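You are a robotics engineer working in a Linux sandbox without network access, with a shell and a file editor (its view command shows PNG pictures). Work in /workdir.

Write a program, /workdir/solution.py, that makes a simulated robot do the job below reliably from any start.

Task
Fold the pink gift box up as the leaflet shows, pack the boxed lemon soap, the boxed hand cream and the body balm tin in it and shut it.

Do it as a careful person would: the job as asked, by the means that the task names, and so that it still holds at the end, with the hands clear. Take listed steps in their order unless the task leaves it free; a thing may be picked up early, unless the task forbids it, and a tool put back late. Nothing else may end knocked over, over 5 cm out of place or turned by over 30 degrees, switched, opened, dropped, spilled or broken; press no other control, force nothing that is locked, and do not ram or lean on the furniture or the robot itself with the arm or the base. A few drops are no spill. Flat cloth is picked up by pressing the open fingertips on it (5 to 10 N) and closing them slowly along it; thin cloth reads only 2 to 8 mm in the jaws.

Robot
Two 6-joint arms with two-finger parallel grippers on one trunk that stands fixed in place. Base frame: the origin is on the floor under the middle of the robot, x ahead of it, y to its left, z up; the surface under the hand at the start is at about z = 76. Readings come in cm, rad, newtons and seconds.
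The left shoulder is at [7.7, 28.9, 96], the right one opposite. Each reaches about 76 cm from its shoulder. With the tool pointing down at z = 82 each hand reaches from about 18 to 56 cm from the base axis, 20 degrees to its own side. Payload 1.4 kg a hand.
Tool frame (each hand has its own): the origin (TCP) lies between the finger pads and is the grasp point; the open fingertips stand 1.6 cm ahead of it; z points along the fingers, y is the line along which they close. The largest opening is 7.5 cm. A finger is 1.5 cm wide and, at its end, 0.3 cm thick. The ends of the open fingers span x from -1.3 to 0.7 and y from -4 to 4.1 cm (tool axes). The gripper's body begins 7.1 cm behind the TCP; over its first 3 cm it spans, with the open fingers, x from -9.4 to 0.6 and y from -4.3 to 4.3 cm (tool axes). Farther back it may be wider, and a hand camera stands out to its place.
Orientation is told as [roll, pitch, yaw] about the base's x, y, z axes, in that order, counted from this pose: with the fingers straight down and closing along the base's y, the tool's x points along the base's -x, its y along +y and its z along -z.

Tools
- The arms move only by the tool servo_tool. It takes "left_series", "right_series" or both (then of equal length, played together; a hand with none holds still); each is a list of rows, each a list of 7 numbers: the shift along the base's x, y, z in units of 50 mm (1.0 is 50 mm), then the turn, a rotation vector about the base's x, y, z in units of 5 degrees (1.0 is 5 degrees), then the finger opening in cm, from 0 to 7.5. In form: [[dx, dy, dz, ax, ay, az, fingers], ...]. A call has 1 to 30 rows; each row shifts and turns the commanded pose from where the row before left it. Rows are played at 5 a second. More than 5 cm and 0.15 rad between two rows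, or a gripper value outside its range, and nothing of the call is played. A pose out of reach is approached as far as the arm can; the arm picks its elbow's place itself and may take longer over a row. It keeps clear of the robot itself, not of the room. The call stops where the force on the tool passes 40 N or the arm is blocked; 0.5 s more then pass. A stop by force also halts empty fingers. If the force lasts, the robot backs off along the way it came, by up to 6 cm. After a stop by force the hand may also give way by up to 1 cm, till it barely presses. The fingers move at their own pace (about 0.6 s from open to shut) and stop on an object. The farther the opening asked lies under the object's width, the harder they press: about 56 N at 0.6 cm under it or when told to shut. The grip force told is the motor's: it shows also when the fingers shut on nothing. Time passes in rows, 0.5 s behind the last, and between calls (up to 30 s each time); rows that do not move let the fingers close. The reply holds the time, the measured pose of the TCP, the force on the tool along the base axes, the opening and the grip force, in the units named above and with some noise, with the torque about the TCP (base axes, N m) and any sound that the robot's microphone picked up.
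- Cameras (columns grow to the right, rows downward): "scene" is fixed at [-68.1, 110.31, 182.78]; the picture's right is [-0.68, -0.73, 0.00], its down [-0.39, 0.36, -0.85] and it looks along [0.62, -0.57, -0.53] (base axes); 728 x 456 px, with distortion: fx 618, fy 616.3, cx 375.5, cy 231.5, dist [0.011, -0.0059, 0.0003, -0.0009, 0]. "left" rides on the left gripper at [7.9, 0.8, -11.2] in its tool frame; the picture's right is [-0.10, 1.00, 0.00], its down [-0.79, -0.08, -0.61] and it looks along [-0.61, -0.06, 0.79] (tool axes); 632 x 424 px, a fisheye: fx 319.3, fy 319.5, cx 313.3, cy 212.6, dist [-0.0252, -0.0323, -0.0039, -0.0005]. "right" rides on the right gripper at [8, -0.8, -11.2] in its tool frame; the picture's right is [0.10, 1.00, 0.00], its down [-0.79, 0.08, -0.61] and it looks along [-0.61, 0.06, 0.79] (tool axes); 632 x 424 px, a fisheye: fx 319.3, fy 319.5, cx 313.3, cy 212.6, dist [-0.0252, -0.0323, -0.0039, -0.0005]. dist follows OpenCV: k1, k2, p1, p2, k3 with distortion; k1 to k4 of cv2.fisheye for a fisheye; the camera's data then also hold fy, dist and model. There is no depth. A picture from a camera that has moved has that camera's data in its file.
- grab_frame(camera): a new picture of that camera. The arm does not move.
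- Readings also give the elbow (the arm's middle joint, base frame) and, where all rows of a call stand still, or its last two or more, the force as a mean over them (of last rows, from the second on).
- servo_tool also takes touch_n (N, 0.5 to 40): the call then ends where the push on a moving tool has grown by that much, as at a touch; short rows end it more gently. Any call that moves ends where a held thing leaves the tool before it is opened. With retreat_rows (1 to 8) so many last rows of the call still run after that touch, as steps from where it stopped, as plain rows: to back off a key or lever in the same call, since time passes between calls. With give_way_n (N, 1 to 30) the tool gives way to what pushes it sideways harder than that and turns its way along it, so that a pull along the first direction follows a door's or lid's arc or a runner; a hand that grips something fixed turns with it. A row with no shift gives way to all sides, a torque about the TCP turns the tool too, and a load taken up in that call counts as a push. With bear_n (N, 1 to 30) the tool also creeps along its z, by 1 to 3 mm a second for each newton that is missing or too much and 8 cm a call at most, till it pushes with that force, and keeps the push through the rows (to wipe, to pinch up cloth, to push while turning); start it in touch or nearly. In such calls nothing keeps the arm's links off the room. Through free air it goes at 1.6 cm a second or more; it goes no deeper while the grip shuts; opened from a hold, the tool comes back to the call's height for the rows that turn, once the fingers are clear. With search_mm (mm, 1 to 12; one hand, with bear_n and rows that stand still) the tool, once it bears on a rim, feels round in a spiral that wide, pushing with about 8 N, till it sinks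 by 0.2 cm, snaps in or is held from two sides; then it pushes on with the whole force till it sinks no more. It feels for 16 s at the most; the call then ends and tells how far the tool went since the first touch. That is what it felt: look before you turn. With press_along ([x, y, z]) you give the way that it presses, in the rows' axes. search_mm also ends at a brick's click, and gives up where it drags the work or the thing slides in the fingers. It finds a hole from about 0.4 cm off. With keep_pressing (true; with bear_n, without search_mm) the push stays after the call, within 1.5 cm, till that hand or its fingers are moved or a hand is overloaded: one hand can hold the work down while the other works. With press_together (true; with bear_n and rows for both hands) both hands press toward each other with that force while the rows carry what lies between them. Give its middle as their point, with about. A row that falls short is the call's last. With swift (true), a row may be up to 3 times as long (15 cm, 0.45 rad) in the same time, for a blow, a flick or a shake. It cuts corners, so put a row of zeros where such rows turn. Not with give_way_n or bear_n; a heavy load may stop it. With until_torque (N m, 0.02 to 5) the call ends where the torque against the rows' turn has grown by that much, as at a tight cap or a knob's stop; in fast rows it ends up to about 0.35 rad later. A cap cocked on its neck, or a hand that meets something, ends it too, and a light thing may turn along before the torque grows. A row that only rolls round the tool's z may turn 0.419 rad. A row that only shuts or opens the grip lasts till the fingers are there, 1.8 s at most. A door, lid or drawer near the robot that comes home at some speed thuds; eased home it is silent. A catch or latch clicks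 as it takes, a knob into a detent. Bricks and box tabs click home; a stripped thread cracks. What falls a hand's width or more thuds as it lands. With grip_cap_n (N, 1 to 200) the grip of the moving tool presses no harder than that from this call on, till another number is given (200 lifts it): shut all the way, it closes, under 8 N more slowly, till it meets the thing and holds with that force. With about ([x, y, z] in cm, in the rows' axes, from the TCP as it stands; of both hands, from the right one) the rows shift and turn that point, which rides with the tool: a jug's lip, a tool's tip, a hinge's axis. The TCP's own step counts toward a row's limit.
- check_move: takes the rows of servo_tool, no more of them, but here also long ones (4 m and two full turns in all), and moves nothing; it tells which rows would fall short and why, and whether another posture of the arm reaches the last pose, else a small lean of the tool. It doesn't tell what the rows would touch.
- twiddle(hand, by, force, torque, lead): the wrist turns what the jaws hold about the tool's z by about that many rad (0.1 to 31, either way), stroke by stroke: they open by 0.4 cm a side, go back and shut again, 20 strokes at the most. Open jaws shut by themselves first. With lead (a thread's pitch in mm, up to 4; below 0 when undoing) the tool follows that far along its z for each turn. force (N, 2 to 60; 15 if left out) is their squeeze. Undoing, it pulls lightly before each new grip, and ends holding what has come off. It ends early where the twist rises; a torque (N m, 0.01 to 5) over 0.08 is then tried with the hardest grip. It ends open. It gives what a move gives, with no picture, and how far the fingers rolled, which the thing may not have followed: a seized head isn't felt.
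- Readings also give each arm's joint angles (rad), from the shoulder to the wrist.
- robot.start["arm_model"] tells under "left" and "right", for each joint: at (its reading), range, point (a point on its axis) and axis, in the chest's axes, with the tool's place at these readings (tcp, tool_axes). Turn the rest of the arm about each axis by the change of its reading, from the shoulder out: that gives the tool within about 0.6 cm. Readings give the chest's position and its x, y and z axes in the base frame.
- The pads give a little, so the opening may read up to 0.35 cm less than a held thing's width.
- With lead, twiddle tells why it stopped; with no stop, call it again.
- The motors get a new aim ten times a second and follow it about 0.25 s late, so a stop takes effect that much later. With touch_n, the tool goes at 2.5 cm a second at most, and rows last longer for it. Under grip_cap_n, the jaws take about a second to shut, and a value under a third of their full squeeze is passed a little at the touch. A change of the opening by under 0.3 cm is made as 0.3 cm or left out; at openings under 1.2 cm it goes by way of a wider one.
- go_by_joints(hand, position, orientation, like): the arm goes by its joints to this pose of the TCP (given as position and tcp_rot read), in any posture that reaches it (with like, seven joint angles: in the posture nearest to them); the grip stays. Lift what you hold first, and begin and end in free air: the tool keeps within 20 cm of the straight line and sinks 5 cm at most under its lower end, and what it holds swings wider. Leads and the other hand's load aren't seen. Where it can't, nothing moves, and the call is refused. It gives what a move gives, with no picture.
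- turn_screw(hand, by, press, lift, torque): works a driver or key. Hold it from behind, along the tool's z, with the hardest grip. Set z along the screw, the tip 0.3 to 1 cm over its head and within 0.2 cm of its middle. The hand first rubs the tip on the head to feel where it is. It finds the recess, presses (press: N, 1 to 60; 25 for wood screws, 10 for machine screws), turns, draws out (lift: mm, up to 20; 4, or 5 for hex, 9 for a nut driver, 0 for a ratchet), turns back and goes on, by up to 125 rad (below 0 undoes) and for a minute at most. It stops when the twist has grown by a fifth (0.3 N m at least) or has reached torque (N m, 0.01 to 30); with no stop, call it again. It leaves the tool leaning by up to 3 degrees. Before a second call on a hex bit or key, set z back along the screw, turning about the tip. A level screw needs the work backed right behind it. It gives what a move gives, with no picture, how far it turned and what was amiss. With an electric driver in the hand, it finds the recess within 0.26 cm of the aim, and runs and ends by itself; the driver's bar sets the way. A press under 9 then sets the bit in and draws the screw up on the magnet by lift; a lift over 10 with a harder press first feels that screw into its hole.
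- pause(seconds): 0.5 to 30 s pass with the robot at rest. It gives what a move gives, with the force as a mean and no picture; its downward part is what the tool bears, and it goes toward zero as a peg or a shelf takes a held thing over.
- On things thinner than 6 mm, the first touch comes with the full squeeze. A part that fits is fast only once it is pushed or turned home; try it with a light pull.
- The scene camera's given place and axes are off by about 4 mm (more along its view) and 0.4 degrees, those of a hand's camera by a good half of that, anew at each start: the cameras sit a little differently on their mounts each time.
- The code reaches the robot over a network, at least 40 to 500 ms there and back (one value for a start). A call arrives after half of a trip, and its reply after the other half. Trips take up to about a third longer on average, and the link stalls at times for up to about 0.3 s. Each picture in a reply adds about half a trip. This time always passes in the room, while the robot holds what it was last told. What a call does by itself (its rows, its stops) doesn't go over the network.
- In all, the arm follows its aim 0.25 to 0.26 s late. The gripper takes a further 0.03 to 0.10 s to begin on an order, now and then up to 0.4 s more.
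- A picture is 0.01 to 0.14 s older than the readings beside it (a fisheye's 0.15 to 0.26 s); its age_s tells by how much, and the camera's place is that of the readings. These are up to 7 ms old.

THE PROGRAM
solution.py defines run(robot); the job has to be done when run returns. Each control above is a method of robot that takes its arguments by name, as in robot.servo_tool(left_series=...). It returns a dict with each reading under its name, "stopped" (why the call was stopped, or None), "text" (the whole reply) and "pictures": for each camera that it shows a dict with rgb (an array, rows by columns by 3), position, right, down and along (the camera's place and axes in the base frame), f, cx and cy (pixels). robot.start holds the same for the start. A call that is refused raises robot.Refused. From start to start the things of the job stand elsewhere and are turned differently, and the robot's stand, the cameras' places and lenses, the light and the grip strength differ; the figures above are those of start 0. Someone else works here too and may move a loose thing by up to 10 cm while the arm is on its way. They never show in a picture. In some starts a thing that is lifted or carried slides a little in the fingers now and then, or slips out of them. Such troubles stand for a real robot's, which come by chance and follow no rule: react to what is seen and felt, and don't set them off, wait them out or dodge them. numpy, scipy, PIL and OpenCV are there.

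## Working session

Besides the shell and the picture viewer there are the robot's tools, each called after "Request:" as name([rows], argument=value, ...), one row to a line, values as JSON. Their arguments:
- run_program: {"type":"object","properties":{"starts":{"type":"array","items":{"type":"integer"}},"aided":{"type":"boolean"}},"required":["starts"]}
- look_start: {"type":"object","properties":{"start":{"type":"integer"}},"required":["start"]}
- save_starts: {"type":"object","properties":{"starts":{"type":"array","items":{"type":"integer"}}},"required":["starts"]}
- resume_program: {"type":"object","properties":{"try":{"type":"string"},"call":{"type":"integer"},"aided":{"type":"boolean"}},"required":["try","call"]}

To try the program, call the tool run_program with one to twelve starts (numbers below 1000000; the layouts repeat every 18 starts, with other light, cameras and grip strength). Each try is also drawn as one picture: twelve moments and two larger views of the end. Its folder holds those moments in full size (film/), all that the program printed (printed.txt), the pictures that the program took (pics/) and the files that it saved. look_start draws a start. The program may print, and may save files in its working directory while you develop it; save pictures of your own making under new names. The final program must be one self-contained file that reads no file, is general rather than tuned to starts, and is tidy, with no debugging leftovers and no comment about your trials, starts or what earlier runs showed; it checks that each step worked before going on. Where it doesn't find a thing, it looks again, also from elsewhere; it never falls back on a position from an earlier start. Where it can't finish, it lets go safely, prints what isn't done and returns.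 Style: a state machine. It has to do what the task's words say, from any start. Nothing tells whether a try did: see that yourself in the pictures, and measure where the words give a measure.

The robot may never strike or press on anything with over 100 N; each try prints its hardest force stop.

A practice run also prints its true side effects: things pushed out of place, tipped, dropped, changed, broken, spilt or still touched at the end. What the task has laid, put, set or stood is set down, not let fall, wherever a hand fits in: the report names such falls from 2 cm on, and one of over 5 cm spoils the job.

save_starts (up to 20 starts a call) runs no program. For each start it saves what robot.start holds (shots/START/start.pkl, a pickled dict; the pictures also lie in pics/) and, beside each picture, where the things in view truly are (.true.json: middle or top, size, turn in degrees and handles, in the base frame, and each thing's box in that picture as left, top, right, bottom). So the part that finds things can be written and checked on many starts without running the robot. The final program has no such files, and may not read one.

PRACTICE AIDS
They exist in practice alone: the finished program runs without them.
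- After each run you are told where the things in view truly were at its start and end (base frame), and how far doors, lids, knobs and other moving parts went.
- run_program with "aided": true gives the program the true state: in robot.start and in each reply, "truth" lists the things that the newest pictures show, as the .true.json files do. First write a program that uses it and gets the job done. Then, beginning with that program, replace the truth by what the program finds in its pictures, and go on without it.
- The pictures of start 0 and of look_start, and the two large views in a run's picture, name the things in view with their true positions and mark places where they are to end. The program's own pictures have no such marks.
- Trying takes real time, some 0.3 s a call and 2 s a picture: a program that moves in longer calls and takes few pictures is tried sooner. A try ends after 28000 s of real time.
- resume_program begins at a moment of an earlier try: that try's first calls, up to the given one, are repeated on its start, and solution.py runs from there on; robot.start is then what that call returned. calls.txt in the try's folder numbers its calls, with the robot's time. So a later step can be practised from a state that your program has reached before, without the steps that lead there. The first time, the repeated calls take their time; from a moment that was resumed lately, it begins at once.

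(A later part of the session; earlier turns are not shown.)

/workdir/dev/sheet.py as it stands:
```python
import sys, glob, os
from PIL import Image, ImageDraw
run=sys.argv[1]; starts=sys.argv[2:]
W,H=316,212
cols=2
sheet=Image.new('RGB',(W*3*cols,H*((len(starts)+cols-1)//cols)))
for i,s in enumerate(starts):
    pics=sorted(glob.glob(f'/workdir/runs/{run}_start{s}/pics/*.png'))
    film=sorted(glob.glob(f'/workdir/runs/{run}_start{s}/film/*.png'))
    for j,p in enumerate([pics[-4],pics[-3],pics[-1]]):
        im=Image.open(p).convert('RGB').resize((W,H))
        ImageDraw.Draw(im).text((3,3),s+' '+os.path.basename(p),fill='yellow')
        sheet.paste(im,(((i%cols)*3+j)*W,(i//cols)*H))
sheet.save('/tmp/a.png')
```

View /tmp/a.png

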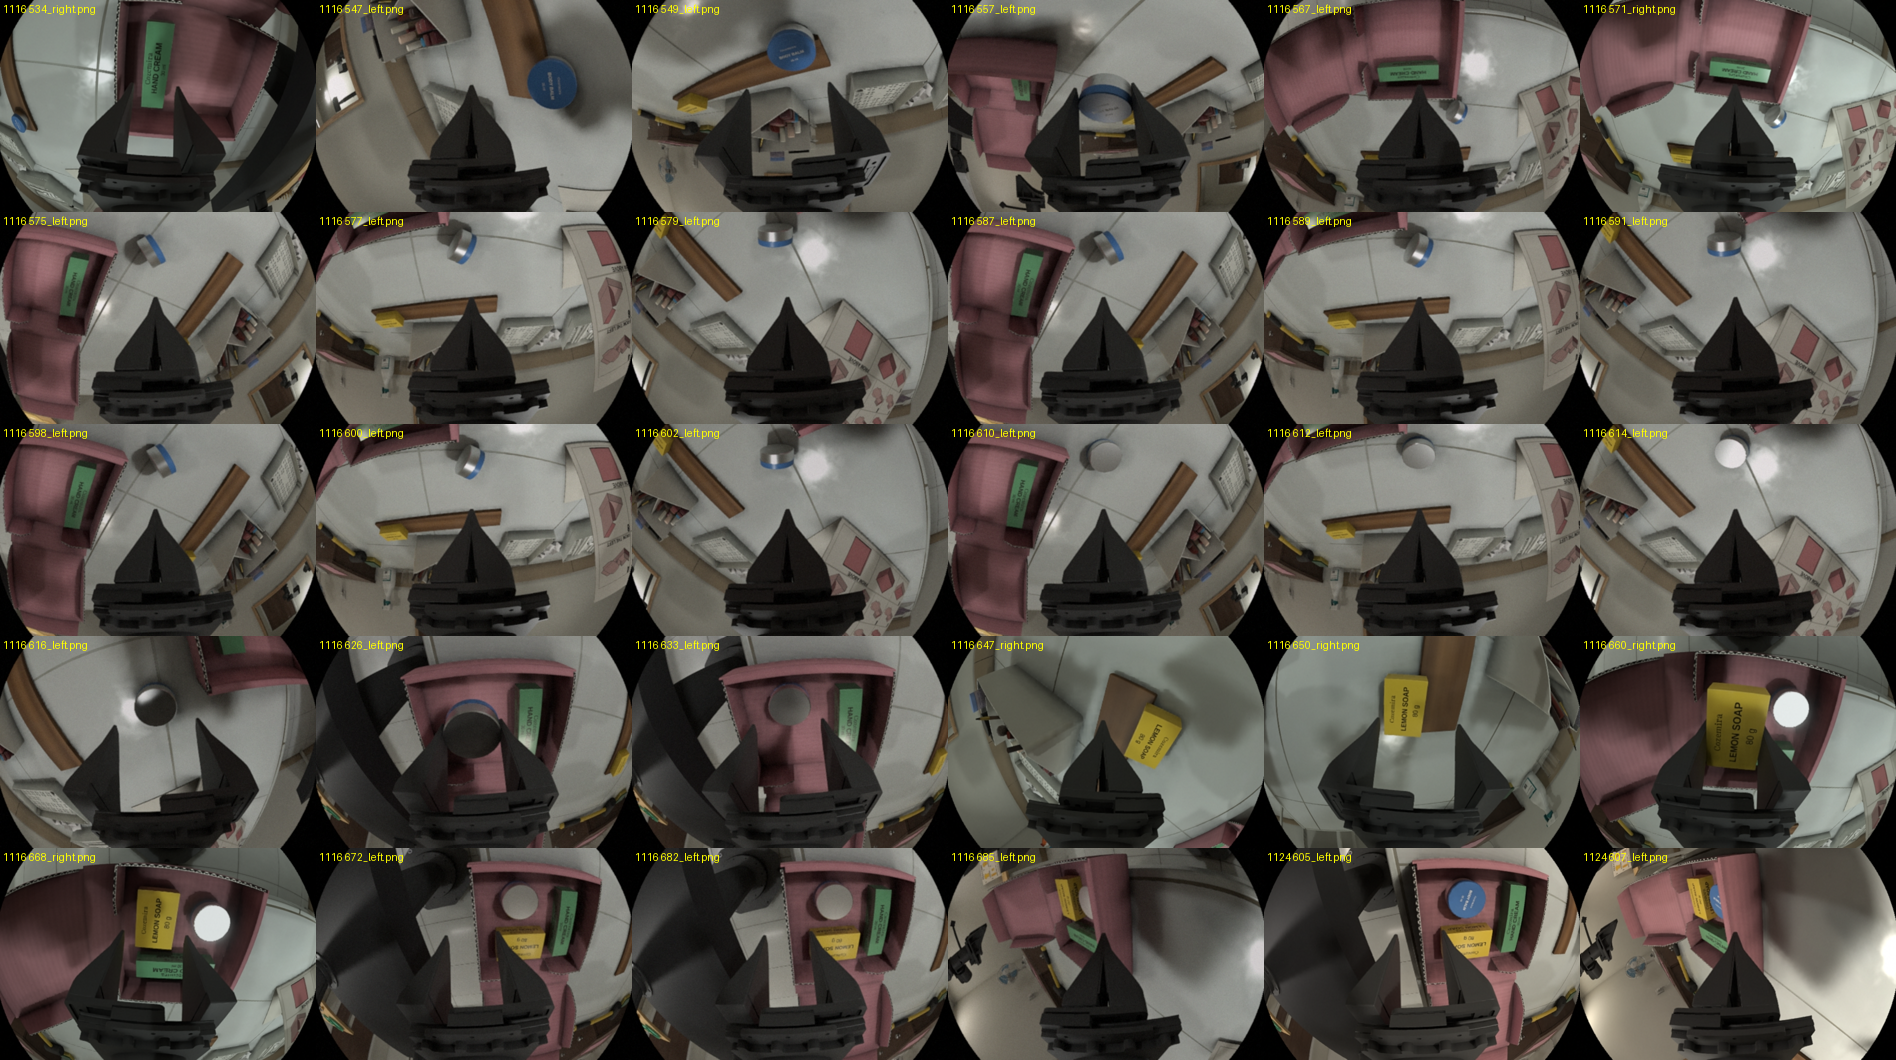

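```bash
cd /workdir; for f in $(grep -l "passed its limit" runs/1[01]*_start*/log.txt runs/09*_start*/log.txt 2>/dev/null); do echo == $f; grep -E "^> |passed its limit" $f | grep -B1 "passed its limit" | cut -c1-150 | head -4; done | head -60; for s in 119_start1110 119_start1112 119_start1113 123_start1118 123_start1121; do echo $s; ls runs/$s | tr '\n' ' '; grep -n go_by_joints runs/$s/calls.txt | awk '{printf "%s ", $1}' | sed 's/[0-9]*://g'; echo; done
```

```text
== runs/107_start100/log.txt
> prefold_front @282 t551
  TEXT 287 stopped in row 7 (right hand): the force on the tool passed its limit at 40 [4.0, 0.0] [1. 1.]
Setback: stopped in row 7 (right hand): the force on the tool passed its limit at 40 N (the readings are from after the stop); the commanded pose is n
== runs/112_start232/log.txt
> pack_good lemon soap [30.5 -4.5 75.6  1.2  0.5 -0.5] @644 t1262
  TEXT 648 stopped in row 3 (left hand): the force on the tool passed its limit at 42  [7.5, 0.0] [2. 1.]
Setback: stopped in row 3 (left hand): the force on the tool passed its limit at 42 N (the readings are from after the stop); the commanded pose is no
> pack_good lemon soap [31.5 -7.  75.6  1.2  0.6 -0.5] @668 t1314
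== runs/113_start234/log.txt
> shut_lid @643 t1208
  TEXT 665 stopped in row 2 (right hand): the force on the tool passed its limit at 42 [0.0, 6.96] [1. 2.]
Setback: stopped in row 2 (right hand): the force on the tool passed its limit at 42 N (the readings are from after the stop); the commanded pose is n
--
== runs/113_start236/log.txt
> loosen_far_side @65 t157
  TEXT 76 stopped in row 4 (right hand): the force on the tool passed its limit at 40 [7.0, 5.86] [0. 1.]
Setback: stopped in row 4 (right hand): the force on the tool passed its limit at 40 N (the readings are from after the stop); the commanded pose is n
== runs/113_start240/log.txt
> loosen_far_side @26 t64
  TEXT 38 stopped in row 4 (right hand): the force on the tool passed its limit at 40 [7.48, 6.03] [0. 3.]
Setback: stopped in row 4 (right hand): the force on the tool passed its limit at 40 N (the readings are from after the stop); the commanded pose is n
== runs/113_start243/log.txt
> crease_side @220 t463
  TEXT 234 stopped (right hand): the force on the tool passed its limit at 40 N (the r [0.0, 0.0] [4. 0.]
== runs/095_start73/log.txt
> loosen_far_side @24 t57
  TEXT 37 stopped (right hand): the force on the tool passed its limit at 40 N (the r [7.45, 0.0] [2. 1.]
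119_start1110
calls.txt film film.png pics printed.txt solution.py 4 12 52 57 94 127 163 178 212 245 262 285 340 358 372 386 419 436 442 493 498 527 541 585 591 
119_start1112
calls.txt film film.png pics printed.txt solution.py 4 12 59 64 102 136 171 186 220 252 267 291 351 393 441 459 465 526 600 606 
119_start1113
calls.txt film film.png pics printed.txt solution.py 4 12 20 30 74 109 142 176 190 203 208 212 216 248 281 305 364 409 443 461 485 498 503 525 529 533 537 541 545 566 576 580 584 588 592 596 600 604 608 618 628 632 636 640 644 648 652 656 660 670 680 684 688 692 696 700 704 708 712 722 732 736 740 744 748 752 756 760 764 774 784 788 792 796 800 804 808 812 816 826 836 840 844 848 852 856 860 864 868 878 888 892 896 900 904 908 912 916 920 930 940 944 948 952 956 960 964 968 972 982 992 996 1000 1004 1008 1012 1016 1020 1024 1034 
123_start1118
calls.txt film film.png pics printed.txt solution.py 4 12 20 30 40 66 71 75 92 126 161 197 211 244 277 302 359 390 424 443 449 469 491 511 554 560 
123_start1121
calls.txt film film.png pics printed.txt solution.py 4 12 53 58 96 128 161 176 209 242 266 282 340 384 396 403 407 439 458 475 481 521 596 602 
```

```bash
cd /workdir; sed -n 1,200p src/e_fold.py
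```

```text
# ---------------------------------------------------------------- holding and moving the box

def finger_toward(R, toward, opening):
    """The inner face of that finger of a hand which lies toward some direction."""
    return np.sign(R[:, 1] @ toward) * opening / 2 * V


def pinch(arm, what):
    arm.grip(SHUT)
    if not arm.holds_card():
        raise Setback(f'the fingers missed the {what}')


def hold_down(arm, u, v, force, R=None):
    """Pin the box to the table with the shut fingertips."""
    if arm.hold != (u, v):
        R = hand(-90 * SIDE[arm.name], 0, -35 * SIDE[arm.name]) if R is None else R
        if arm.bot.other(arm).hold != 'side':
            arm.bot.other(arm).park()
        arm.rise(9.5 if arm.hold else 0)
        arm.hover(vec(u, v, 10), R, opening=SHUT)
        arm.move(Goal(vec(u, v, 2.5), R), speed=2.5)
        arm.move(Goal(vec(u, v, .5), R), Goal(vec(u, v, .3), R, -force * UP), speed=.6)
        arm.hold = u, v


def drag_blank(bot, name, u, travel):
    """Slide the flat blank under two pressed fingertips, which slip on it for part of their way."""
    arm, R, travel = bot.arm(name), hand(0, 5), travel @ bot.box.axes
    start = vec(u, -5 - .3 * travel[1], .27)
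    bot.other(arm).park()
    arm.hover(start + 6 * UP, R, opening=7.)
    arm.follow(Goal(start + UP, R), speed=2, repeats=1)
    arm.move(Goal(start, R, -10 * UP), speed=.5)
    force = 4.5 * unit(travel) - 10 * UP
    arm.move(Goal(start, R, force), Goal(start + travel, R, force), speed=1)
    arm.move(Goal(arm.where(), R), Goal(start + travel + 6 * UP, R), speed=2)
    bot.belief.state[:2] += .6 * (bot.box.axes @ travel)[:2]
    bot.belief.loosen(.5 + .2 * norm(travel), 5)
    arm.glance()


def take_side(arm, su, grasp):
    arm.bot.other(arm).park()
    arm.rise(9.5 if arm.hold else 0)
    arm.hover(grasp.at + 6 * UP, grasp.R, opening=4.5)
    arm.follow(grasp, speed=2, tolerance=.3, repeats=2)
    pinch(arm, side_name(su))
    arm.hold, arm.grasp = 'side', grasp


def shift_box(arm, grasp, pose, tilt=0.):
    """Take the box, held by a side, to a pose."""
    belief, goal = arm.bot.belief, Goal(tilted(tilt, grasp.at), rx(-rad(tilt)) @ grasp.R)
    arm.move(goal)
    belief.state[POSE] = pose
    belief.expect('base', tilt, 2 if tilt else .2)
    arm.move(goal)
    arm.follow(goal, speed=1.5, repeats=1)
    belief.loosen(.7, 3)


def release_side(arm):
    at, R = arm.pose()
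    arm.move(Goal(at, R))
    arm.grip(4.)
    arm.rise(9.5)
    arm.bot.belief.loosen(.5, 2)
    arm.glance()


def side_arm(bot, su):
    return bot.right if su == FAR else bot.left


def side_grasp(name, su):
    return Goal(vec(SIDE_CREASE * su, 2 * SIDE[name], 3.4), hand(-90 * SIDE[name]))


def carry_box(bot, name, su, pose):
    arm, grasp = bot.arm(name), side_grasp(name, su)
    take_side(arm, su, grasp)
    shift_box(arm, grasp, pose)
    release_side(arm)


# ---------------------------------------------------------------- the sides and their ears

def loosen_far_side(bot):
    """Give the flat side a first bend: one finger presses behind its crease, the other lifts its edge."""
    arm, name, spot = bot.right, side_name(FAR), vec(SIDE_CREASE + SIDE_HEIGHT - 7.07, -3.5, 0)

    def heel(opening):
        return finger_toward(hand(90), -U, opening + .54)

    bot.left.park()
    arm.hover(spot + 6 * UP, hand(90, -2), heel(OPEN), OPEN)
    arm.follow(Goal(spot + 1.2 * UP, hand(90, -2)), pad=heel(OPEN), speed=2)
    arm.move(Goal(spot + .27 * UP, hand(90, -2), -6 * UP, .15 * V), pad=heel(OPEN), speed=.4)
    spot = arm.where(heel(OPEN))
    arm.move(Goal(spot, hand(90, -2), -22 * UP, .35 * V), pad=heel(OPEN))
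    arm.grip(SHUT, 14, rows=6)
    for angle in (8, 14, 18):
        if arm.width > 5.5:
            pad = heel(arm.width)
            arm.move(Goal(vec(*arm.where(pad)[:2], spot[2]), hand(90, angle), -22 * UP, -.3 * V), pad=pad, spin=.03)
            bot.wait(angle / 6)
    arm.move(Goal(spot + .3 * UP, arm.pose()[1]), Goal(spot + 6 * UP, hand(90, 12)), pad=heel(OPEN), opening=OPEN, speed=2, cap=FULL_GRIP)
    bot.belief.loosen(.4, 1.5)
    bot.belief.expect(name, max(8, bot.box[name] + 3), 5)
    arm.glance()


def loosen_near_side(bot, most=45):
    """Pin the near side to the table and swing the base up from it by the far side, like the cover of a book."""
    left, right = bot.arms
    crease, grasp = vec(-SIDE_CREASE, 0, HALF_CARD), Goal(vec(SIDE_CREASE, -5, 3.4), hand(90, 0, 25))

    def swung(angle, force=0.):
        R = ry(-rad(angle))
        return Goal(crease + R @ (grasp.at - crease), R @ grasp.R, force * R[:, 2])

    take_side(right, FAR, grasp)
    hold_down(left, -10.6, 4, 15)
    right.move(*(swung(angle, 2) for angle in np.linspace(0, most, 5)[1:]))
    bot.wait(4)
    right.move(swung(.7 * most), swung(.4 * most))
    left.rise(9.5)
    right.move(swung(.2 * most), grasp)
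    bot.belief.expect(side_name(NEAR), .4 * most, 7)
    for name in ('back wall', 'lid', wing_name(NEAR)):
        bot.belief.expect(name, None, 3)
    release_side(right)
    left.inspect(side_name(NEAR), {side_name(NEAR): 3})


def hold_for_side(bot, su):
    if su == FAR:
        off_plate = np.clip(bot.box.state[2] - rad(8), 0, rad(14))
        hold_down(bot.left, -3, 5, 18, rz(-off_plate) @ hand(-90, 0, -35))
    else:
        hold_down(bot.right, 3, -5, 18)


def room_to_lean(bot):
    """From 0 to 1, as the box stands farther from the robot's own plate."""
    return ramp(bot.box.place[0], 35.5, 39)


def lift_side(bot, su):
    """Catch the raised edge of a side with one finger and swing it past upright."""
    arm, out = side_arm(bot, su), su * U
    s = SIDE[arm.name]
    R = hand(-90 * s, -10 if su == FAR else 3 + 7 * room_to_lean(bot), -30 * s)
    pad, crease = finger_toward(R, out, OPEN) + .3 * U, vec(SIDE_CREASE * su, 4 * s, 0)

    def beside(distance, height, force=ZERO):
        return Goal(crease + distance * out + height * UP, R, force)

    hold_for_side(bot, su)
    arm.hover(beside(6, 7).at, R, pad, OPEN)
    arm.follow(beside(6, .8), pad=pad, speed=2, repeats=1)
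    arm.move(beside(6, .1, -2 * UP), beside(SIDE_HEIGHT, .1, -5 * out - UP), pad=pad, speed=.5)
    lead = 0.
    for distance, height, lift in ((4.9, 1, 2.6), (4.5, 1.8, 2.4), (3.8, 2.6, 2), (2.9, 3.2, 1.3)):
        arm.move(beside(distance, height + lead, lift * UP - 4.5 * out), pad=pad, speed=.5)
        lead += .6 * (height - arm.where(pad)[2])
    arm.follow(beside(1, 3.5), beside(0, 3.5), beside(-.8, 3.5), pad=pad)
    arm.move(beside(2, 3.5), beside(5, 5), beside(5, 9), pad=pad)
    bot.belief.expect(side_name(su), 48, 8)
    bot.belief.loosen(.3, 1, 0)
    arm.inspect(side_name(su), {side_name(su): 10}, {side_name(su): 25})


def crease_side(bot, su, extra=0.):
    """Press a side far inward for a while, so that it springs back to upright."""
    arm, out, name = side_arm(bot, su), su * U, side_name(su)
    s = SIDE[arm.name]
    R = hand(20, 0, 10) if su == FAR else hand(-90, 15 * room_to_lean(bot), -20)
    above = hand(20, 14, 10) if su == FAR else R
    crease = vec(SIDE_CREASE * su, 3 * s, HALF_CARD)

    def behind(angle, distance=3.9):
        way = polar(out, UP, angle + 90)
        standoff = HALF_CARD + np.abs(way @ R)[:2] @ (.6, .27)
        return crease + distance * polar(out, UP, angle) - standoff * way

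    hold_for_side(bot, su)
    start = min(bot.box[name], 75)
    outside = vec(*behind(start - 10, 4.2)[:2], 0) + out
    arm.hover(outside + 8 * UP, above, opening=SHUT)
    arm.move(Goal(outside + 3 * UP, R))
    arm.follow(*(Goal(behind(a), R) for a in np.linspace(start, 132, 4)), tolerance=1, repeats=3)
    arm.move(Goal(behind(143), R, vec(-5.5 * su, -2 * s, -(10 if su == FAR else 15) - extra)), speed=.5)
    bot.wait(6)
    arm.move(*(Goal(behind(a, r), R) for a, r in ((138, 3.9), (122, 4.2), (106, 4.8), (92, 6.5))), Goal(behind(85, 10), above))
    bot.belief.expect(name, 85, 6)
    bot.belief.loosen(.3, 1, 0)
```

Request:
run_program(starts=[1128,1129,1130,1131,1132,1133], aided=false)

```text
start 1128: the program ran to its end; ended at 1092 s after 540 calls; force stops 0; side effects: none; picture: runs/124_start1128/film.png
truly, at the start (base frame, cm): pink gift box middle [33.8, -4.4, 76.1], turned 158.0 degrees; boxed lemon soap middle [54.6, -5.2, 78.3], turned -90.0 degrees; pink gift box inside top [33.7, -4.5, 76.3], turned 158.0 degrees; boxed hand cream middle [54.1, -19.2, 78.3], turned -90.0 degrees; body balm tin middle [53.6, -31.7, 78.2], turned -92.0 degrees; pink gift box right front ear middle [27.3, 10.5, 76.1], turned to -0.0 degrees (shut 90.0, open 0.0); pink gift box right side middle [23.0, 0.1, 76.1], turned to 0.0 degrees (shut 90.0, open 0.0); pink gift box front wall middle [38.1, 6.0, 76.1], turned to -0.0 degrees (shut 90.0, open 0.0); pink gift box wall top middle [39.2, 8.7, 76.1], turned to -0.0 degrees (shut 90.0, open 0.0); pink gift box inner wall middle [40.3, 11.3, 76.1], turned to -0.0 degrees (shut 90.0, open 0.0); pink gift box back wall middle [29.5, -14.8, 76.1], turned to -0.0 degrees (shut 90.0, open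 0.0); pink gift box lid middle [25.5, -24.6, 76.1], turned to 0.0 degrees (shut 90.0, open 0.0); pink gift box right back ear middle [18.7, -10.2, 76.1], turned to 0.0 degrees (shut 90.0, open 0.0); pink gift box right lid wing middle [15.5, -20.9, 76.1], turned to 0.0 degrees (shut 90.0, open 0.0); pink gift box left lid wing middle [35.2, -29.0, 76.1], turned to 0.0 degrees (shut 90.0, open 0.0); pink gift box left back ear middle [40.4, -19.2, 76.1], turned to 0.0 degrees (shut 90.0, open 0.0)
truly, at the end (base frame, cm): pink gift box middle [33.2, -8.1, 76.1], turned 176.0 degrees; pink gift box right front ear middle [27.5, 0.6, 78.7], turned to 89.6 degrees (shut 90.0, open 0.0); pink gift box wall top middle [33.8, 0.2, 81.3], turned to 82.6 degrees (shut 90.0, open 0.0); pink gift box back wall middle [32.6, -16.8, 78.7], turned to 89.8 degrees (shut 90.0, open 0.0); pink gift box front wall middle [33.8, 0.5, 78.7], turned to 89.5 degrees (shut 90.0, open 0.0); pink gift box right back ear middle [26.3, -16.0, 78.7], turned to 89.6 degrees (shut 90.0, open 0.0); pink gift box inner wall middle [33.7, -0.2, 78.8], turned to 96.5 degrees (shut 90.0, open 0.0); gift box leaflet middle [39.2, 43.9, 89.3], turned -100.0 degrees; pink gift box lid middle [33.1, -8.6, 81.0], turned to 91.7 degrees (shut 90.0, open 0.0); pink gift box right side middle [24.0, -7.5, 78.7], turned to 89.4 degrees (shut 90.0, open 0.0); pink gift box right lid wing middle [24.5, -7.8, 79.0], turned to 89.7 degrees (shut 90.0, open 0.0); pink gift box left lid wing middle [41.8, -9.0, 79.0], turned to 90.0 degrees (shut 90.0, open 0.0); pink gift box left side middle [42.3, -8.8, 78.7], turned to 89.4 degrees (shut 90.0, open 0.0); gift board middle [54.6, -17.7, 76.5], turned -94.0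 degrees
truly, parts that move: pink gift box right front ear turns from 90 (shut) to 0 (open) degrees: -0 at the start, -20.5 to 150.5 on the way, 89.6 at the end; pink gift box right side turns from 90 (shut) to 0 (open) degrees: 0 at the start, 0 to 143.7 on the way, 89.4 at the end; pink gift box front wall turns from 90 (shut) to 0 (open) degrees: -0 at the start, -0.1 to 90.6 on the way, 89.5 at the end; pink gift box wall top turns from 90 (shut) to 0 (open) degrees: -0 at the start, -0.1 to 85.6 on the way, 82.6 at the end; pink gift box inner wall turns from 90 (shut) to 0 (open) degrees: -0 at the start, -0 to 128.5 on the way, 96.5 at the end; pink gift box back wall turns from 90 (shut) to 0 (open) degrees: -0 at the start, -2.1 to 90.5 on the way, 89.8 at the end; pink gift box lid turns from 90 (shut) to 0 (open) degrees: 0 at the start, -1.2 to 91.7 on the way, 91.7 at the end; pink gift box right back ear turns from 90 (shut) to 0 (open) degrees: 0 at the start, -20.5 to 149.6 on the way, 89.6 at the end

start 1129: the program ran to its end; ended at 943 s after 527 calls; force stops 0; side effects: none; picture: runs/124_start1129/film.png
truly, at the start (base frame, cm): pink gift box middle [31.8, 6.3, 76.1], turned 156.0 degrees; boxed lemon soap middle [56.9, 12.6, 78.3], turned -93.0 degrees; pink gift box inside top [31.8, 6.1, 76.3], turned 156.0 degrees; boxed hand cream middle [55.8, -1.4, 78.3], turned -93.0 degrees; body balm tin middle [54.8, -13.8, 78.2], turned -95.0 degrees; pink gift box wall top middle [37.7, 19.1, 76.1], turned to -0.0 degrees (shut 90.0, open 0.0); pink gift box front wall middle [36.5, 16.5, 76.1], turned to -0.0 degrees (shut 90.0, open 0.0); pink gift box inner wall middle [38.9, 21.7, 76.1], turned to -0.0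 degrees (shut 90.0, open 0.0); pink gift box right front ear middle [25.8, 21.4, 76.1], turned to -0.0 degrees (shut 90.0, open 0.0); pink gift box right side middle [21.2, 11.2, 76.1], turned to 0.0 degrees (shut 90.0, open 0.0); pink gift box left front ear middle [47.1, 11.7, 76.1], turned to -0.0 degrees (shut 90.0, open 0.0); pink gift box left side middle [42.5, 1.4, 76.1], turned to -0.0 degrees (shut 90.0, open 0.0); gift box leaflet middle [43.0, 47.9, 89.3], turned -91.0 degrees; pink gift box lid flap middle [18.5, -23.0, 76.1], turned to 0.0 degrees (shut 90.0, open 0.0); pink gift box back wall middle [27.2, -3.9, 76.1], turned to -0.0 degrees (shut 90.0, open 0.0); pink gift box right back ear middle [16.6, 1.0, 76.1], turned to 0.0 degrees (shut 90.0, open 0.0)
truly, at the end (base frame, cm): pink gift box middle [33.9, -2.1, 76.1], turned -179.0 degrees; pink gift box wall top middle [33.7, 6.3, 81.3], turned to 82.1 degrees (shut 90.0, open 0.0); pink gift box right front ear middle [27.5, 6.1, 78.7], turned to 89.6 degrees (shut 90.0, open 0.0); pink gift box front wall middle [33.7, 6.6, 78.7], turned to 89.5 degrees (shut 90.0, open 0.0); pink gift box inner wall middle [33.7, 5.9, 78.8], turned to 97.0 degrees (shut 90.0, open 0.0); pink gift box right side middle [24.7, -2.2, 78.7], turned to 89.4 degrees (shut 90.0, open 0.0); pink gift box right lid wing middle [25.1, -2.5, 79.0], turned to 88.7 degrees (shut 90.0, open 0.0); pink gift box lid middle [33.9, -2.6, 81.0], turned to 91.7 degrees (shut 90.0, open 0.0); pink gift box back wall middle [34.0, -10.8, 78.7], turned to 89.9 degrees (shut 90.0, open 0.0); pink gift box right back ear middle [27.7, -10.5, 78.7], turned to 89.6 degrees (shut 90.0, open 0.0); gift box leaflet middle [43.0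, 47.9, 89.3], turned -91.0 degrees; pink gift box left side middle [43.0, -2.0, 78.7], turned to 89.4 degrees (shut 90.0, open 0.0); gift board middle [55.9, 0.1, 76.5], turned -95.0 degrees
truly, parts that move: pink gift box wall top turns from 90 (shut) to 0 (open) degrees: -0 at the start, -0.1 to 84.7 on the way, 82.1 at the end; pink gift box front wall turns from 90 (shut) to 0 (open) degrees: -0 at the start, -0.1 to 90.8 on the way, 89.5 at the end; pink gift box inner wall turns from 90 (shut) to 0 (open) degrees: -0 at the start, -0 to 128.7 on the way, 97 at the end; pink gift box right front ear turns from 90 (shut) to 0 (open) degrees: -0 at the start, -27.7 to 150.9 on the way, 89.6 at the end; pink gift box right side turns from 90 (shut) to 0 (open) degrees: 0 at the start, 0 to 146.2 on the way, 89.4 at the end; pink gift box left front ear turns from 90 (shut) to 0 (open) degrees: -0 at the start, -24 to 150 on the way, 89.6 at the end; pink gift box left side turns from 90 (shut) to 0 (open) degrees: -0 at the start, -0 to 144.9 on the way, 89.4 at the end; pink gift box lid flap turns from 90 (shut) to 0 (open) degrees: 0 at the start, -15.4 to 115 on the way, 88.5 at the end

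start 1130: the program ran to its end; ended at 1265 s after 569 calls; force stops 0; side effects: none; picture: runs/124_start1130/film.png
truly, at the start (base frame, cm): pink gift box middle [39.0, -9.6, 76.1], turned 170.0 degrees; boxed lemon soap middle [61.9, 11.3, 78.3], turned -91.0 degrees; pink gift box inside top [38.9, -9.8, 76.3], turned 170.0 degrees; boxed hand cream middle [61.1, -2.7, 78.3], turned -91.0 degrees; body balm tin middle [60.5, -15.2, 78.2], turned -93.0 degrees; gift box leaflet middle [44.6, 47.3, 89.3], turned -102.0 degrees; pink gift box back wall middle [36.9, -20.7, 76.1], turned to -0.0 degrees (shut 90.0, open 0.0); pink gift box right back ear middle [25.4, -18.5, 76.1], turned to 0.0 degrees (shut 90.0, open 0.0); pink gift box lid middle [35.0, -31.2, 76.1], turned to 0.0 degrees (shut 90.0, open 0.0); pink gift box right lid wing middle [24.4, -29.6, 76.1], turned to 0.0 degrees (shut 90.0, open 0.0); pink gift box right side middle [27.4, -7.5, 76.1], turned to 0.0 degrees (shut 90.0, open 0.0); pink gift box left back ear middle [48.4, -22.8, 76.1], turned to 0.0 degrees (shut 90.0, open 0.0); pink gift box left lid wing middle [45.4, -33.5, 76.1], turned to 0.0 degrees (shut 90.0, open 0.0); pink gift box left side middle [50.5, -11.8, 76.1], turned to 0.0 degrees (shut 90.0, open 0.0); pink gift box lid flap middle [33.1, -41.3, 76.1], turned to 0.0 degrees (shut 90.0, open 0.0); pink gift box front wall middle [41.0, 1.4, 76.1], turned to -0.0 degrees (shut 90.0, open 0.0)
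truly, at the end (base frame, cm): pink gift box middle [33.0, -6.3, 76.1], turned -178.0 degrees; pink gift box wall top middle [32.6, 2.1, 81.3], turned to 82.1 degrees (shut 90.0, open 0.0); pink gift box right front ear middle [26.4, 1.8, 78.7], turned to 89.6 degrees (shut 90.0, open 0.0); pink gift box front wall middle [32.6, 2.4, 78.7], turned to 89.5 degrees (shut 90.0, open 0.0); pink gift box inner wall middle [32.6, 1.7, 78.8], turned to 97.1 degrees (shut 90.0, open 0.0); pink gift box back wall middle [33.3, -15.0, 78.7], turned to 89.8 degrees (shut 90.0, open 0.0); pink gift box right back ear middle [27.0, -14.9, 78.7], turned to 89.6 degrees (shut 90.0, open 0.0); pink gift box right side middle [23.8, -6.6, 78.7], turned to 89.4 degrees (shut 90.0, open 0.0); pink gift box right lid wing middle [24.3, -6.9, 79.0], turned to 89.7 degrees (shut 90.0, open 0.0); pink gift box lid middle [33.0, -6.8, 81.0], turned to 92.0 degrees (shut 90.0, open 0.0); gift box leaflet middle [44.6, 47.3, 89.3], turned -102.0 degrees; pink gift box left lid wing middle [41.6, -6.2, 79.0], turned to 90.2 degrees (shut 90.0, open 0.0); pink gift box left side middle [42.1, -5.9, 78.7], turned to 89.4 degrees (shut 90.0, open 0.0)
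truly, parts that move: pink gift box back wall turns from 90 (shut) to 0 (open) degrees: -0 at the start, -2 to 90.5 on the way, 89.8 at the end; pink gift box right back ear turns from 90 (shut) to 0 (open) degrees: 0 at the start, -24.6 to 149.8 on the way, 89.6 at the end; pink gift box lid turns from 90 (shut) to 0 (open) degrees: 0 at the start, -1.6 to 92 on the way, 92 at the end; pink gift box right lid wing turns from 90 (shut) to 0 (open) degrees: 0 at the start, 0 to 153.7 on the way, 89.7 at the end; pink gift box right side turns from 90 (shut) to 0 (open) degrees: 0 at the start, 0 to 145.2 on the way, 89.4 at the end; pink gift box left back ear turns from 90 (shut) to 0 (open) degrees: 0 at the start, -26.5 to 150.2 on the way, 89.6 at the end; pink gift box left lid wing turns from 90 (shut) to 0 (open) degrees: 0 at the start, 0 to 154.8 on the way, 90.2 at the end; pink gift box left side turns from 90 (shut) to 0 (open) degrees: 0 at the start, 0 to 145.8 on the way, 89.4 at the end

start 1131: the program ran to its end; ended at 1090 s after 564 calls; force stops 0; side effects: none; picture: runs/124_start1131/film.png
truly, at the start (base frame, cm): pink gift box middle [35.4, 8.5, 76.1], turned 168.0 degrees; boxed lemon soap middle [57.7, 16.4, 78.3], turned -92.0 degrees; pink gift box inside top [35.3, 8.4, 76.3], turned 168.0 degrees; boxed hand cream middle [56.7, 2.4, 78.3], turned -92.0 degrees; body balm tin middle [55.9, -10.1, 78.2], turned -94.0 degrees; pink gift box front wall middle [37.7, 19.5, 76.1], turned to -0.0 degrees (shut 90.0, open 0.0); pink gift box wall top middle [38.2, 22.3, 76.1], turned to -0.0 degrees (shut 90.0, open 0.0); pink gift box inner wall middle [38.8, 25.1, 76.1], turned to -0.0 degrees (shut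 90.0, open 0.0); pink gift box right front ear middle [26.2, 21.9, 76.1], turned to -0.0 degrees (shut 90.0, open 0.0); pink gift box right side middle [23.9, 10.9, 76.1], turned to 0.0 degrees (shut 90.0, open 0.0); pink gift box left front ear middle [49.1, 17.2, 76.1], turned to -0.0 degrees (shut 90.0, open 0.0); pink gift box right lid wing middle [20.4, -11.1, 76.1], turned to 0.0 degrees (shut 90.0, open 0.0); pink gift box lid middle [30.9, -13.0, 76.1], turned to 0.0 degrees (shut 90.0, open 0.0); pink gift box left side middle [46.9, 6.1, 76.1], turned to 0.0 degrees (shut 90.0, open 0.0); pink gift box right back ear middle [21.7, 0.0, 76.1], turned to 0.0 degrees (shut 90.0, open 0.0); pink gift box back wall middle [33.1, -2.5, 76.1], turned to -0.0 degrees (shut 90.0, open 0.0)
truly, at the end (base frame, cm): pink gift box middle [32.8, -2.9, 76.1], turned 180.0 degrees; pink gift box wall top middle [32.8, 5.5, 81.3], turned to 85.7 degrees (shut 90.0, open 0.0); pink gift box right front ear middle [26.5, 5.5, 78.7], turned to 89.6 degrees (shut 90.0, open 0.0); pink gift box front wall middle [32.8, 5.8, 78.7], turned to 89.4 degrees (shut 90.0, open 0.0); pink gift box inner wall middle [32.8, 5.1, 78.8], turned to 93.5 degrees (shut 90.0, open 0.0); pink gift box lid flap middle [32.8, 4.7, 78.9], turned to 88.0 degrees (shut 90.0, open 0.0); pink gift box right lid wing middle [24.0, -3.2, 79.1], turned to 88.8 degrees (shut 90.0, open 0.0); pink gift box right side middle [23.6, -2.9, 78.7], turned to 89.3 degrees (shut 90.0, open 0.0); pink gift box lid middle [32.8, -3.5, 81.1], turned to 92.1 degrees (shut 90.0, open 0.0); pink gift box back wall middle [32.7, -11.6, 78.7], turned to 88.9 degrees (shut 90.0, open 0.0); pink gift box right back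 ear middle [26.4, -11.2, 78.7], turned to 89.5 degrees (shut 90.0, open 0.0); pink gift box left lid wing middle [41.5, -3.2, 79.1], turned to 90.0 degrees (shut 90.0, open 0.0); pink gift box left side middle [41.9, -2.9, 78.7], turned to 89.3 degrees (shut 90.0, open 0.0); gift box leaflet middle [40.6, 53.9, 89.3], turned -97.0 degrees; gift board middle [56.8, 3.9, 76.5], turned -94.0 degrees; rubber mallet middle [63.0, -43.5, 78.9], turned 2.0 degrees
truly, parts that move: pink gift box front wall turns from 90 (shut) to 0 (open) degrees: -0 at the start, -0.3 to 90.6 on the way, 89.4 at the end; pink gift box wall top turns from 90 (shut) to 0 (open) degrees: -0 at the start, -0.4 to 88.4 on the way, 85.7 at the end; pink gift box inner wall turns from 90 (shut) to 0 (open) degrees: -0 at the start, -0 to 126.9 on the way, 93.5 at the end; pink gift box right front ear turns from 90 (shut) to 0 (open) degrees: -0 at the start, -17.1 to 151.7 on the way, 89.6 at the end; pink gift box right side turns from 90 (shut) to 0 (open) degrees: 0 at the start, 0 to 142.4 on the way, 89.3 at the end; pink gift box left front ear turns from 90 (shut) to 0 (open) degrees: -0 at the start, -26.8 to 150.6 on the way, 89.6 at the end; pink gift box right lid wing turns from 90 (shut) to 0 (open) degrees: 0 at the start, -0.5 to 153.2 on the way, 88.8 at the end; pink gift box lid turns from 90 (shut) to 0 (open) degrees: 0 at the start, -0.9 to 92.1 on the way, 92.1 at the end

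start 1132: the program ran to its end; ended at 1240 s after 588 calls; force stops 0; side effects: none; picture: runs/124_start1132/film.png
truly, at the start (base frame, cm): pink gift box middle [29.8, -14.9, 76.1], turned -160.0 degrees; boxed lemon soap middle [56.6, 7.1, 78.3], turned -85.0 degrees; pink gift box inside top [29.9, -15.1, 76.3], turned -160.0 degrees; boxed hand cream middle [57.4, -6.9, 78.3], turned -85.0 degrees; body balm tin middle [58.0, -19.3, 78.2], turned -87.0 degrees; pink gift box back wall middle [33.8, -25.5, 76.1], turned to -0.0 degrees (shut 90.0, open 0.0); pink gift box inner wall middle [23.9, 0.9, 76.1], turned to 0.0 degrees (shut 90.0, open 0.0); pink gift box wall top middle [24.9, -1.7, 76.1], turned to -0.0 degrees (shut 90.0, open 0.0); pink gift box front wall middle [25.9, -4.4, 76.1], turned to -0.0 degrees (shut 90.0, open 0.0); pink gift box right back ear middle [22.8, -29.5, 76.1], turned to 0.0 degrees (shut 90.0, open 0.0); pink gift box left front ear middle [36.8, -0.3, 76.1], turned to -0.0 degrees (shut 90.0, open 0.0); pink gift box lid middle [37.5, -35.5, 76.1], turned to 0.0 degrees (shut 90.0, open 0.0); pink gift box left back ear middle [44.7, -21.3, 76.1], turned to 0.0 degrees (shut 90.0, open 0.0); pink gift box right side middle [18.8, -19.0, 76.1], turned to 0.0 degrees (shut 90.0, open 0.0); pink gift box right lid wing middle [27.6, -39.5, 76.1], turned to 0.0 degrees (shut 90.0, open 0.0); pink gift box left side middle [40.8, -10.8, 76.1], turned to 0.0 degrees (shut 90.0, open 0.0)
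truly, at the end (base frame, cm): pink gift box middle [32.8, -6.1, 76.1], turned -178.0 degrees; pink gift box wall top middle [32.5, 2.2, 81.3], turned to 84.8 degrees (shut 90.0, open 0.0); pink gift box right front ear middle [26.3, 2.0, 78.7], turned to 89.6 degrees (shut 90.0, open 0.0); pink gift box front wall middle [32.5, 2.6, 78.7], turned to 89.5 degrees (shut 90.0, open 0.0); pink gift box inner wall middle [32.5, 1.8, 78.8], turned to 94.4 degrees (shut 90.0, open 0.0); gift box leaflet middle [45.3, 37.7, 89.3], turned -85.0 degrees; pink gift box back wall middle [33.2, -14.8, 78.7], turned to 89.5 degrees (shut 90.0, open 0.0); pink gift box right back ear middle [26.8, -14.7, 78.7], turned to 89.6 degrees (shut 90.0, open 0.0); pink gift box right side middle [23.7, -6.5, 78.7], turned to 89.4 degrees (shut 90.0, open 0.0); pink gift box right lid wing middle [24.1, -6.7, 79.0], turned to 89.5 degrees (shut 90.0, open 0.0); pink gift box lid middle [32.8, -6.7, 81.0], turned to 92.4 degrees (shut 90.0, open 0.0); pink gift box left side middle [42.0, -5.8, 78.7], turned to 89.5 degrees (shut 90.0, open 0.0); eye pencil middle [66.9, -16.8, 83.5], turned -89.0 degrees
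truly, parts that move: pink gift box back wall turns from 90 (shut) to 0 (open) degrees: -0 at the start, -2 to 90.5 on the way, 89.5 at the end; pink gift box inner wall turns from 90 (shut) to 0 (open) degrees: 0 at the start, 0 to 128 on the way, 94.4 at the end; pink gift box wall top turns from 90 (shut) to 0 (open) degrees: -0 at the start, -0 to 87.6 on the way, 84.8 at the end; pink gift box front wall turns from 90 (shut) to 0 (open) degrees: -0 at the start, -0.3 to 90.6 on the way, 89.5 at the end; pink gift box right back ear turns from 90 (shut) to 0 (open) degrees: 0 at the start, -11.9 to 149.5 on the way, 89.6 at the end; pink gift box left front ear turns from 90 (shut) to 0 (open) degrees: -0 at the start, -27.9 to 149.2 on the way, 89.6 at the end; pink gift box lid turns from 90 (shut) to 0 (open) degrees: 0 at the start, -1.1 to 92.4 on the way, 92.4 at the end; pink gift box left back ear turns from 90 (shut) to 0 (open) degrees: 0 at the start, -27.9 to 147.4 on the way, 89.6 at the end

start 1133: the program ran to its end; ended at 1184 s after 608 calls; force stops 0; side effects: none; picture: runs/124_start1133/film.png
truly, at the start (base frame, cm): pink gift box middle [38.4, -7.7, 76.1], turned -173.0 degrees; boxed lemon soap middle [59.6, -1.6, 78.3], turned -79.0 degrees; pink gift box inside top [38.4, -7.8, 76.3], turned -173.0 degrees; boxed hand cream middle [61.8, -15.4, 78.3], turned -79.0 degrees; body balm tin middle [63.9, -27.7, 78.2], turned -81.0 degrees; pink gift box inner wall middle [36.4, 9.2, 76.1], turned to -0.0 degrees (shut 90.0, open 0.0); pink gift box wall top middle [36.7, 6.4, 76.1], turned to -0.0 degrees (shut 90.0, open 0.0); pink gift box back wall middle [39.7, -18.8, 76.1], turned to -0.0 degrees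 (shut 90.0, open 0.0); pink gift box lid middle [40.9, -29.4, 76.1], turned to 0.0 degrees (shut 90.0, open 0.0); pink gift box front wall middle [37.1, 3.5, 76.1], turned to -0.0 degrees (shut 90.0, open 0.0); pink gift box right back ear middle [28.1, -20.1, 76.1], turned to 0.0 degrees (shut 90.0, open 0.0); pink gift box right lid wing middle [30.4, -31.0, 76.1], turned to 0.0 degrees (shut 90.0, open 0.0); pink gift box right front ear middle [25.5, 2.2, 76.1], turned to -0.0 degrees (shut 90.0, open 0.0); pink gift box left lid wing middle [51.6, -28.5, 76.1], turned to 0.0 degrees (shut 90.0, open 0.0); pink gift box lid flap middle [42.1, -39.6, 76.1], turned to 0.0 degrees (shut 90.0, open 0.0); pink gift box left back ear middle [51.3, -17.4, 76.1], turned to 0.0 degrees (shut 90.0, open 0.0)
truly, at the end (base frame, cm): pink gift box middle [32.9, -6.4, 76.1], turned -178.0 degrees; pink gift box wall top middle [32.6, 1.9, 81.3], turned to 81.5 degrees (shut 90.0, open 0.0); pink gift box right front ear middle [26.3, 1.7, 78.7], turned to 89.6 degrees (shut 90.0, open 0.0); pink gift box front wall middle [32.6, 2.3, 78.7], turned to 89.5 degrees (shut 90.0, open 0.0); pink gift box inner wall middle [32.6, 1.6, 78.8], turned to 97.6 degrees (shut 90.0, open 0.0); pink gift box back wall middle [33.2, -15.1, 78.7], turned to 89.7 degrees (shut 90.0, open 0.0); pink gift box right back ear middle [26.8, -15.0, 78.7], turned to 89.6 degrees (shut 90.0, open 0.0); pink gift box right lid wing middle [24.1, -6.9, 79.1], turned to 88.8 degrees (shut 90.0, open 0.0); pink gift box right side middle [23.7, -6.7, 78.7], turned to 89.4 degrees (shut 90.0, open 0.0); pink gift box lid middle [32.9, -6.9, 81.1], turned to 91.6 degrees (shut 90.0, open 0.0); gift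 box leaflet middle [47.4, 42.1, 89.3], turned -96.0 degrees; pink gift box left lid wing middle [41.5, -6.4, 79.1], turned to 90.5 degrees (shut 90.0, open 0.0); pink gift box left side middle [42.0, -6.1, 78.7], turned to 89.4 degrees (shut 90.0, open 0.0); gift board middle [61.6, -13.9, 76.5], turned -81.0 degrees
truly, parts that move: pink gift box inner wall turns from 90 (shut) to 0 (open) degrees: -0 at the start, -0 to 127.5 on the way, 97.6 at the end; pink gift box wall top turns from 90 (shut) to 0 (open) degrees: -0 at the start, -0.1 to 84.3 on the way, 81.5 at the end; pink gift box back wall turns from 90 (shut) to 0 (open) degrees: -0 at the start, -2.1 to 90.5 on the way, 89.7 at the end; pink gift box lid turns from 90 (shut) to 0 (open) degrees: 0 at the start, -1.9 to 91.6 on the way, 91.6 at the end; pink gift box front wall turns from 90 (shut) to 0 (open) degrees: -0 at the start, -0.2 to 90.7 on the way, 89.5 at the end; pink gift box right back ear turns from 90 (shut) to 0 (open) degrees: 0 at the start, -16.5 to 150.7 on the way, 89.6 at the end; pink gift box right lid wing turns from 90 (shut) to 0 (open) degrees: 0 at the start, -0.3 to 153.2 on the way, 88.8 at the end; pink gift box right front ear turns from 90 (shut) to 0 (open) degrees: -0 at the start, -16.5 to 151.7 on the way, 89.6 at the end
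Setback: the near wing is not seen.
```

```bash
cd /workdir; cmp solution.py dev/final_v8.py && cmp solution.py runs/124_start1133/solution.py && cmp solution.py runs/123_start1116/solution.py && echo same; python3 dev/sheet.py 124 1128 1129 1130 1131 1132 1133; cat runs/124_start*/printed.txt; head -30 solution.py; grep -n -E "import |print\(" solution.py; python3 -m pyflakes solution.py 2>&1 | head -5
```

```text
same
Setback: the near wing is not seen.
"""Fold the pink gift box as its leaflet shows, pack the three toiletries and shut the lid.

Lengths are in cm. The box's own axes are u (away from the robot), v (to the box's front)
and z (up from the table). A hand's place is the point between its fingertips.
"""
import collections
import contextlib
import copy
import enum
import functools
import itertools
import re
from typing import NamedTuple

import cv2
import numpy as np
from scipy.ndimage import map_coordinates
from scipy.optimize import least_squares
from scipy.spatial.distance import cdist
from scipy.spatial.transform import Rotation

rad, deg, norm = np.radians, np.degrees, np.linalg.norm
U, V, UP = np.eye(3)
ZERO = np.zeros(3)
TABLE = 76.0
LEFT, RIGHT = HANDS = ('left', 'right')
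SCENE = 'scene'
SIDE = {LEFT: 1., RIGHT: -1.}
OTHER = {LEFT: RIGHT, RIGHT: LEFT}

6:import collections
7:import contextlib
8:import copy
9:import enum
10:import functools
11:import itertools
12:import re
13:from typing import NamedTuple
15:import cv2
16:import numpy as np
17:from scipy.ndimage import map_coordinates
18:from scipy.optimize import least_squares
19:from scipy.spatial.distance import cdist
20:from scipy.spatial.transform import Rotation
2196:                    print(f'Setback: {trouble}.')
2203:            print(f'Stopped: {reason}. Not done: ' + '; '.join(step.value for step in steps[first:]) + '.')
2579:                    print(f'While letting go: {trouble}.')
python3.13: No module named pyflakes
```

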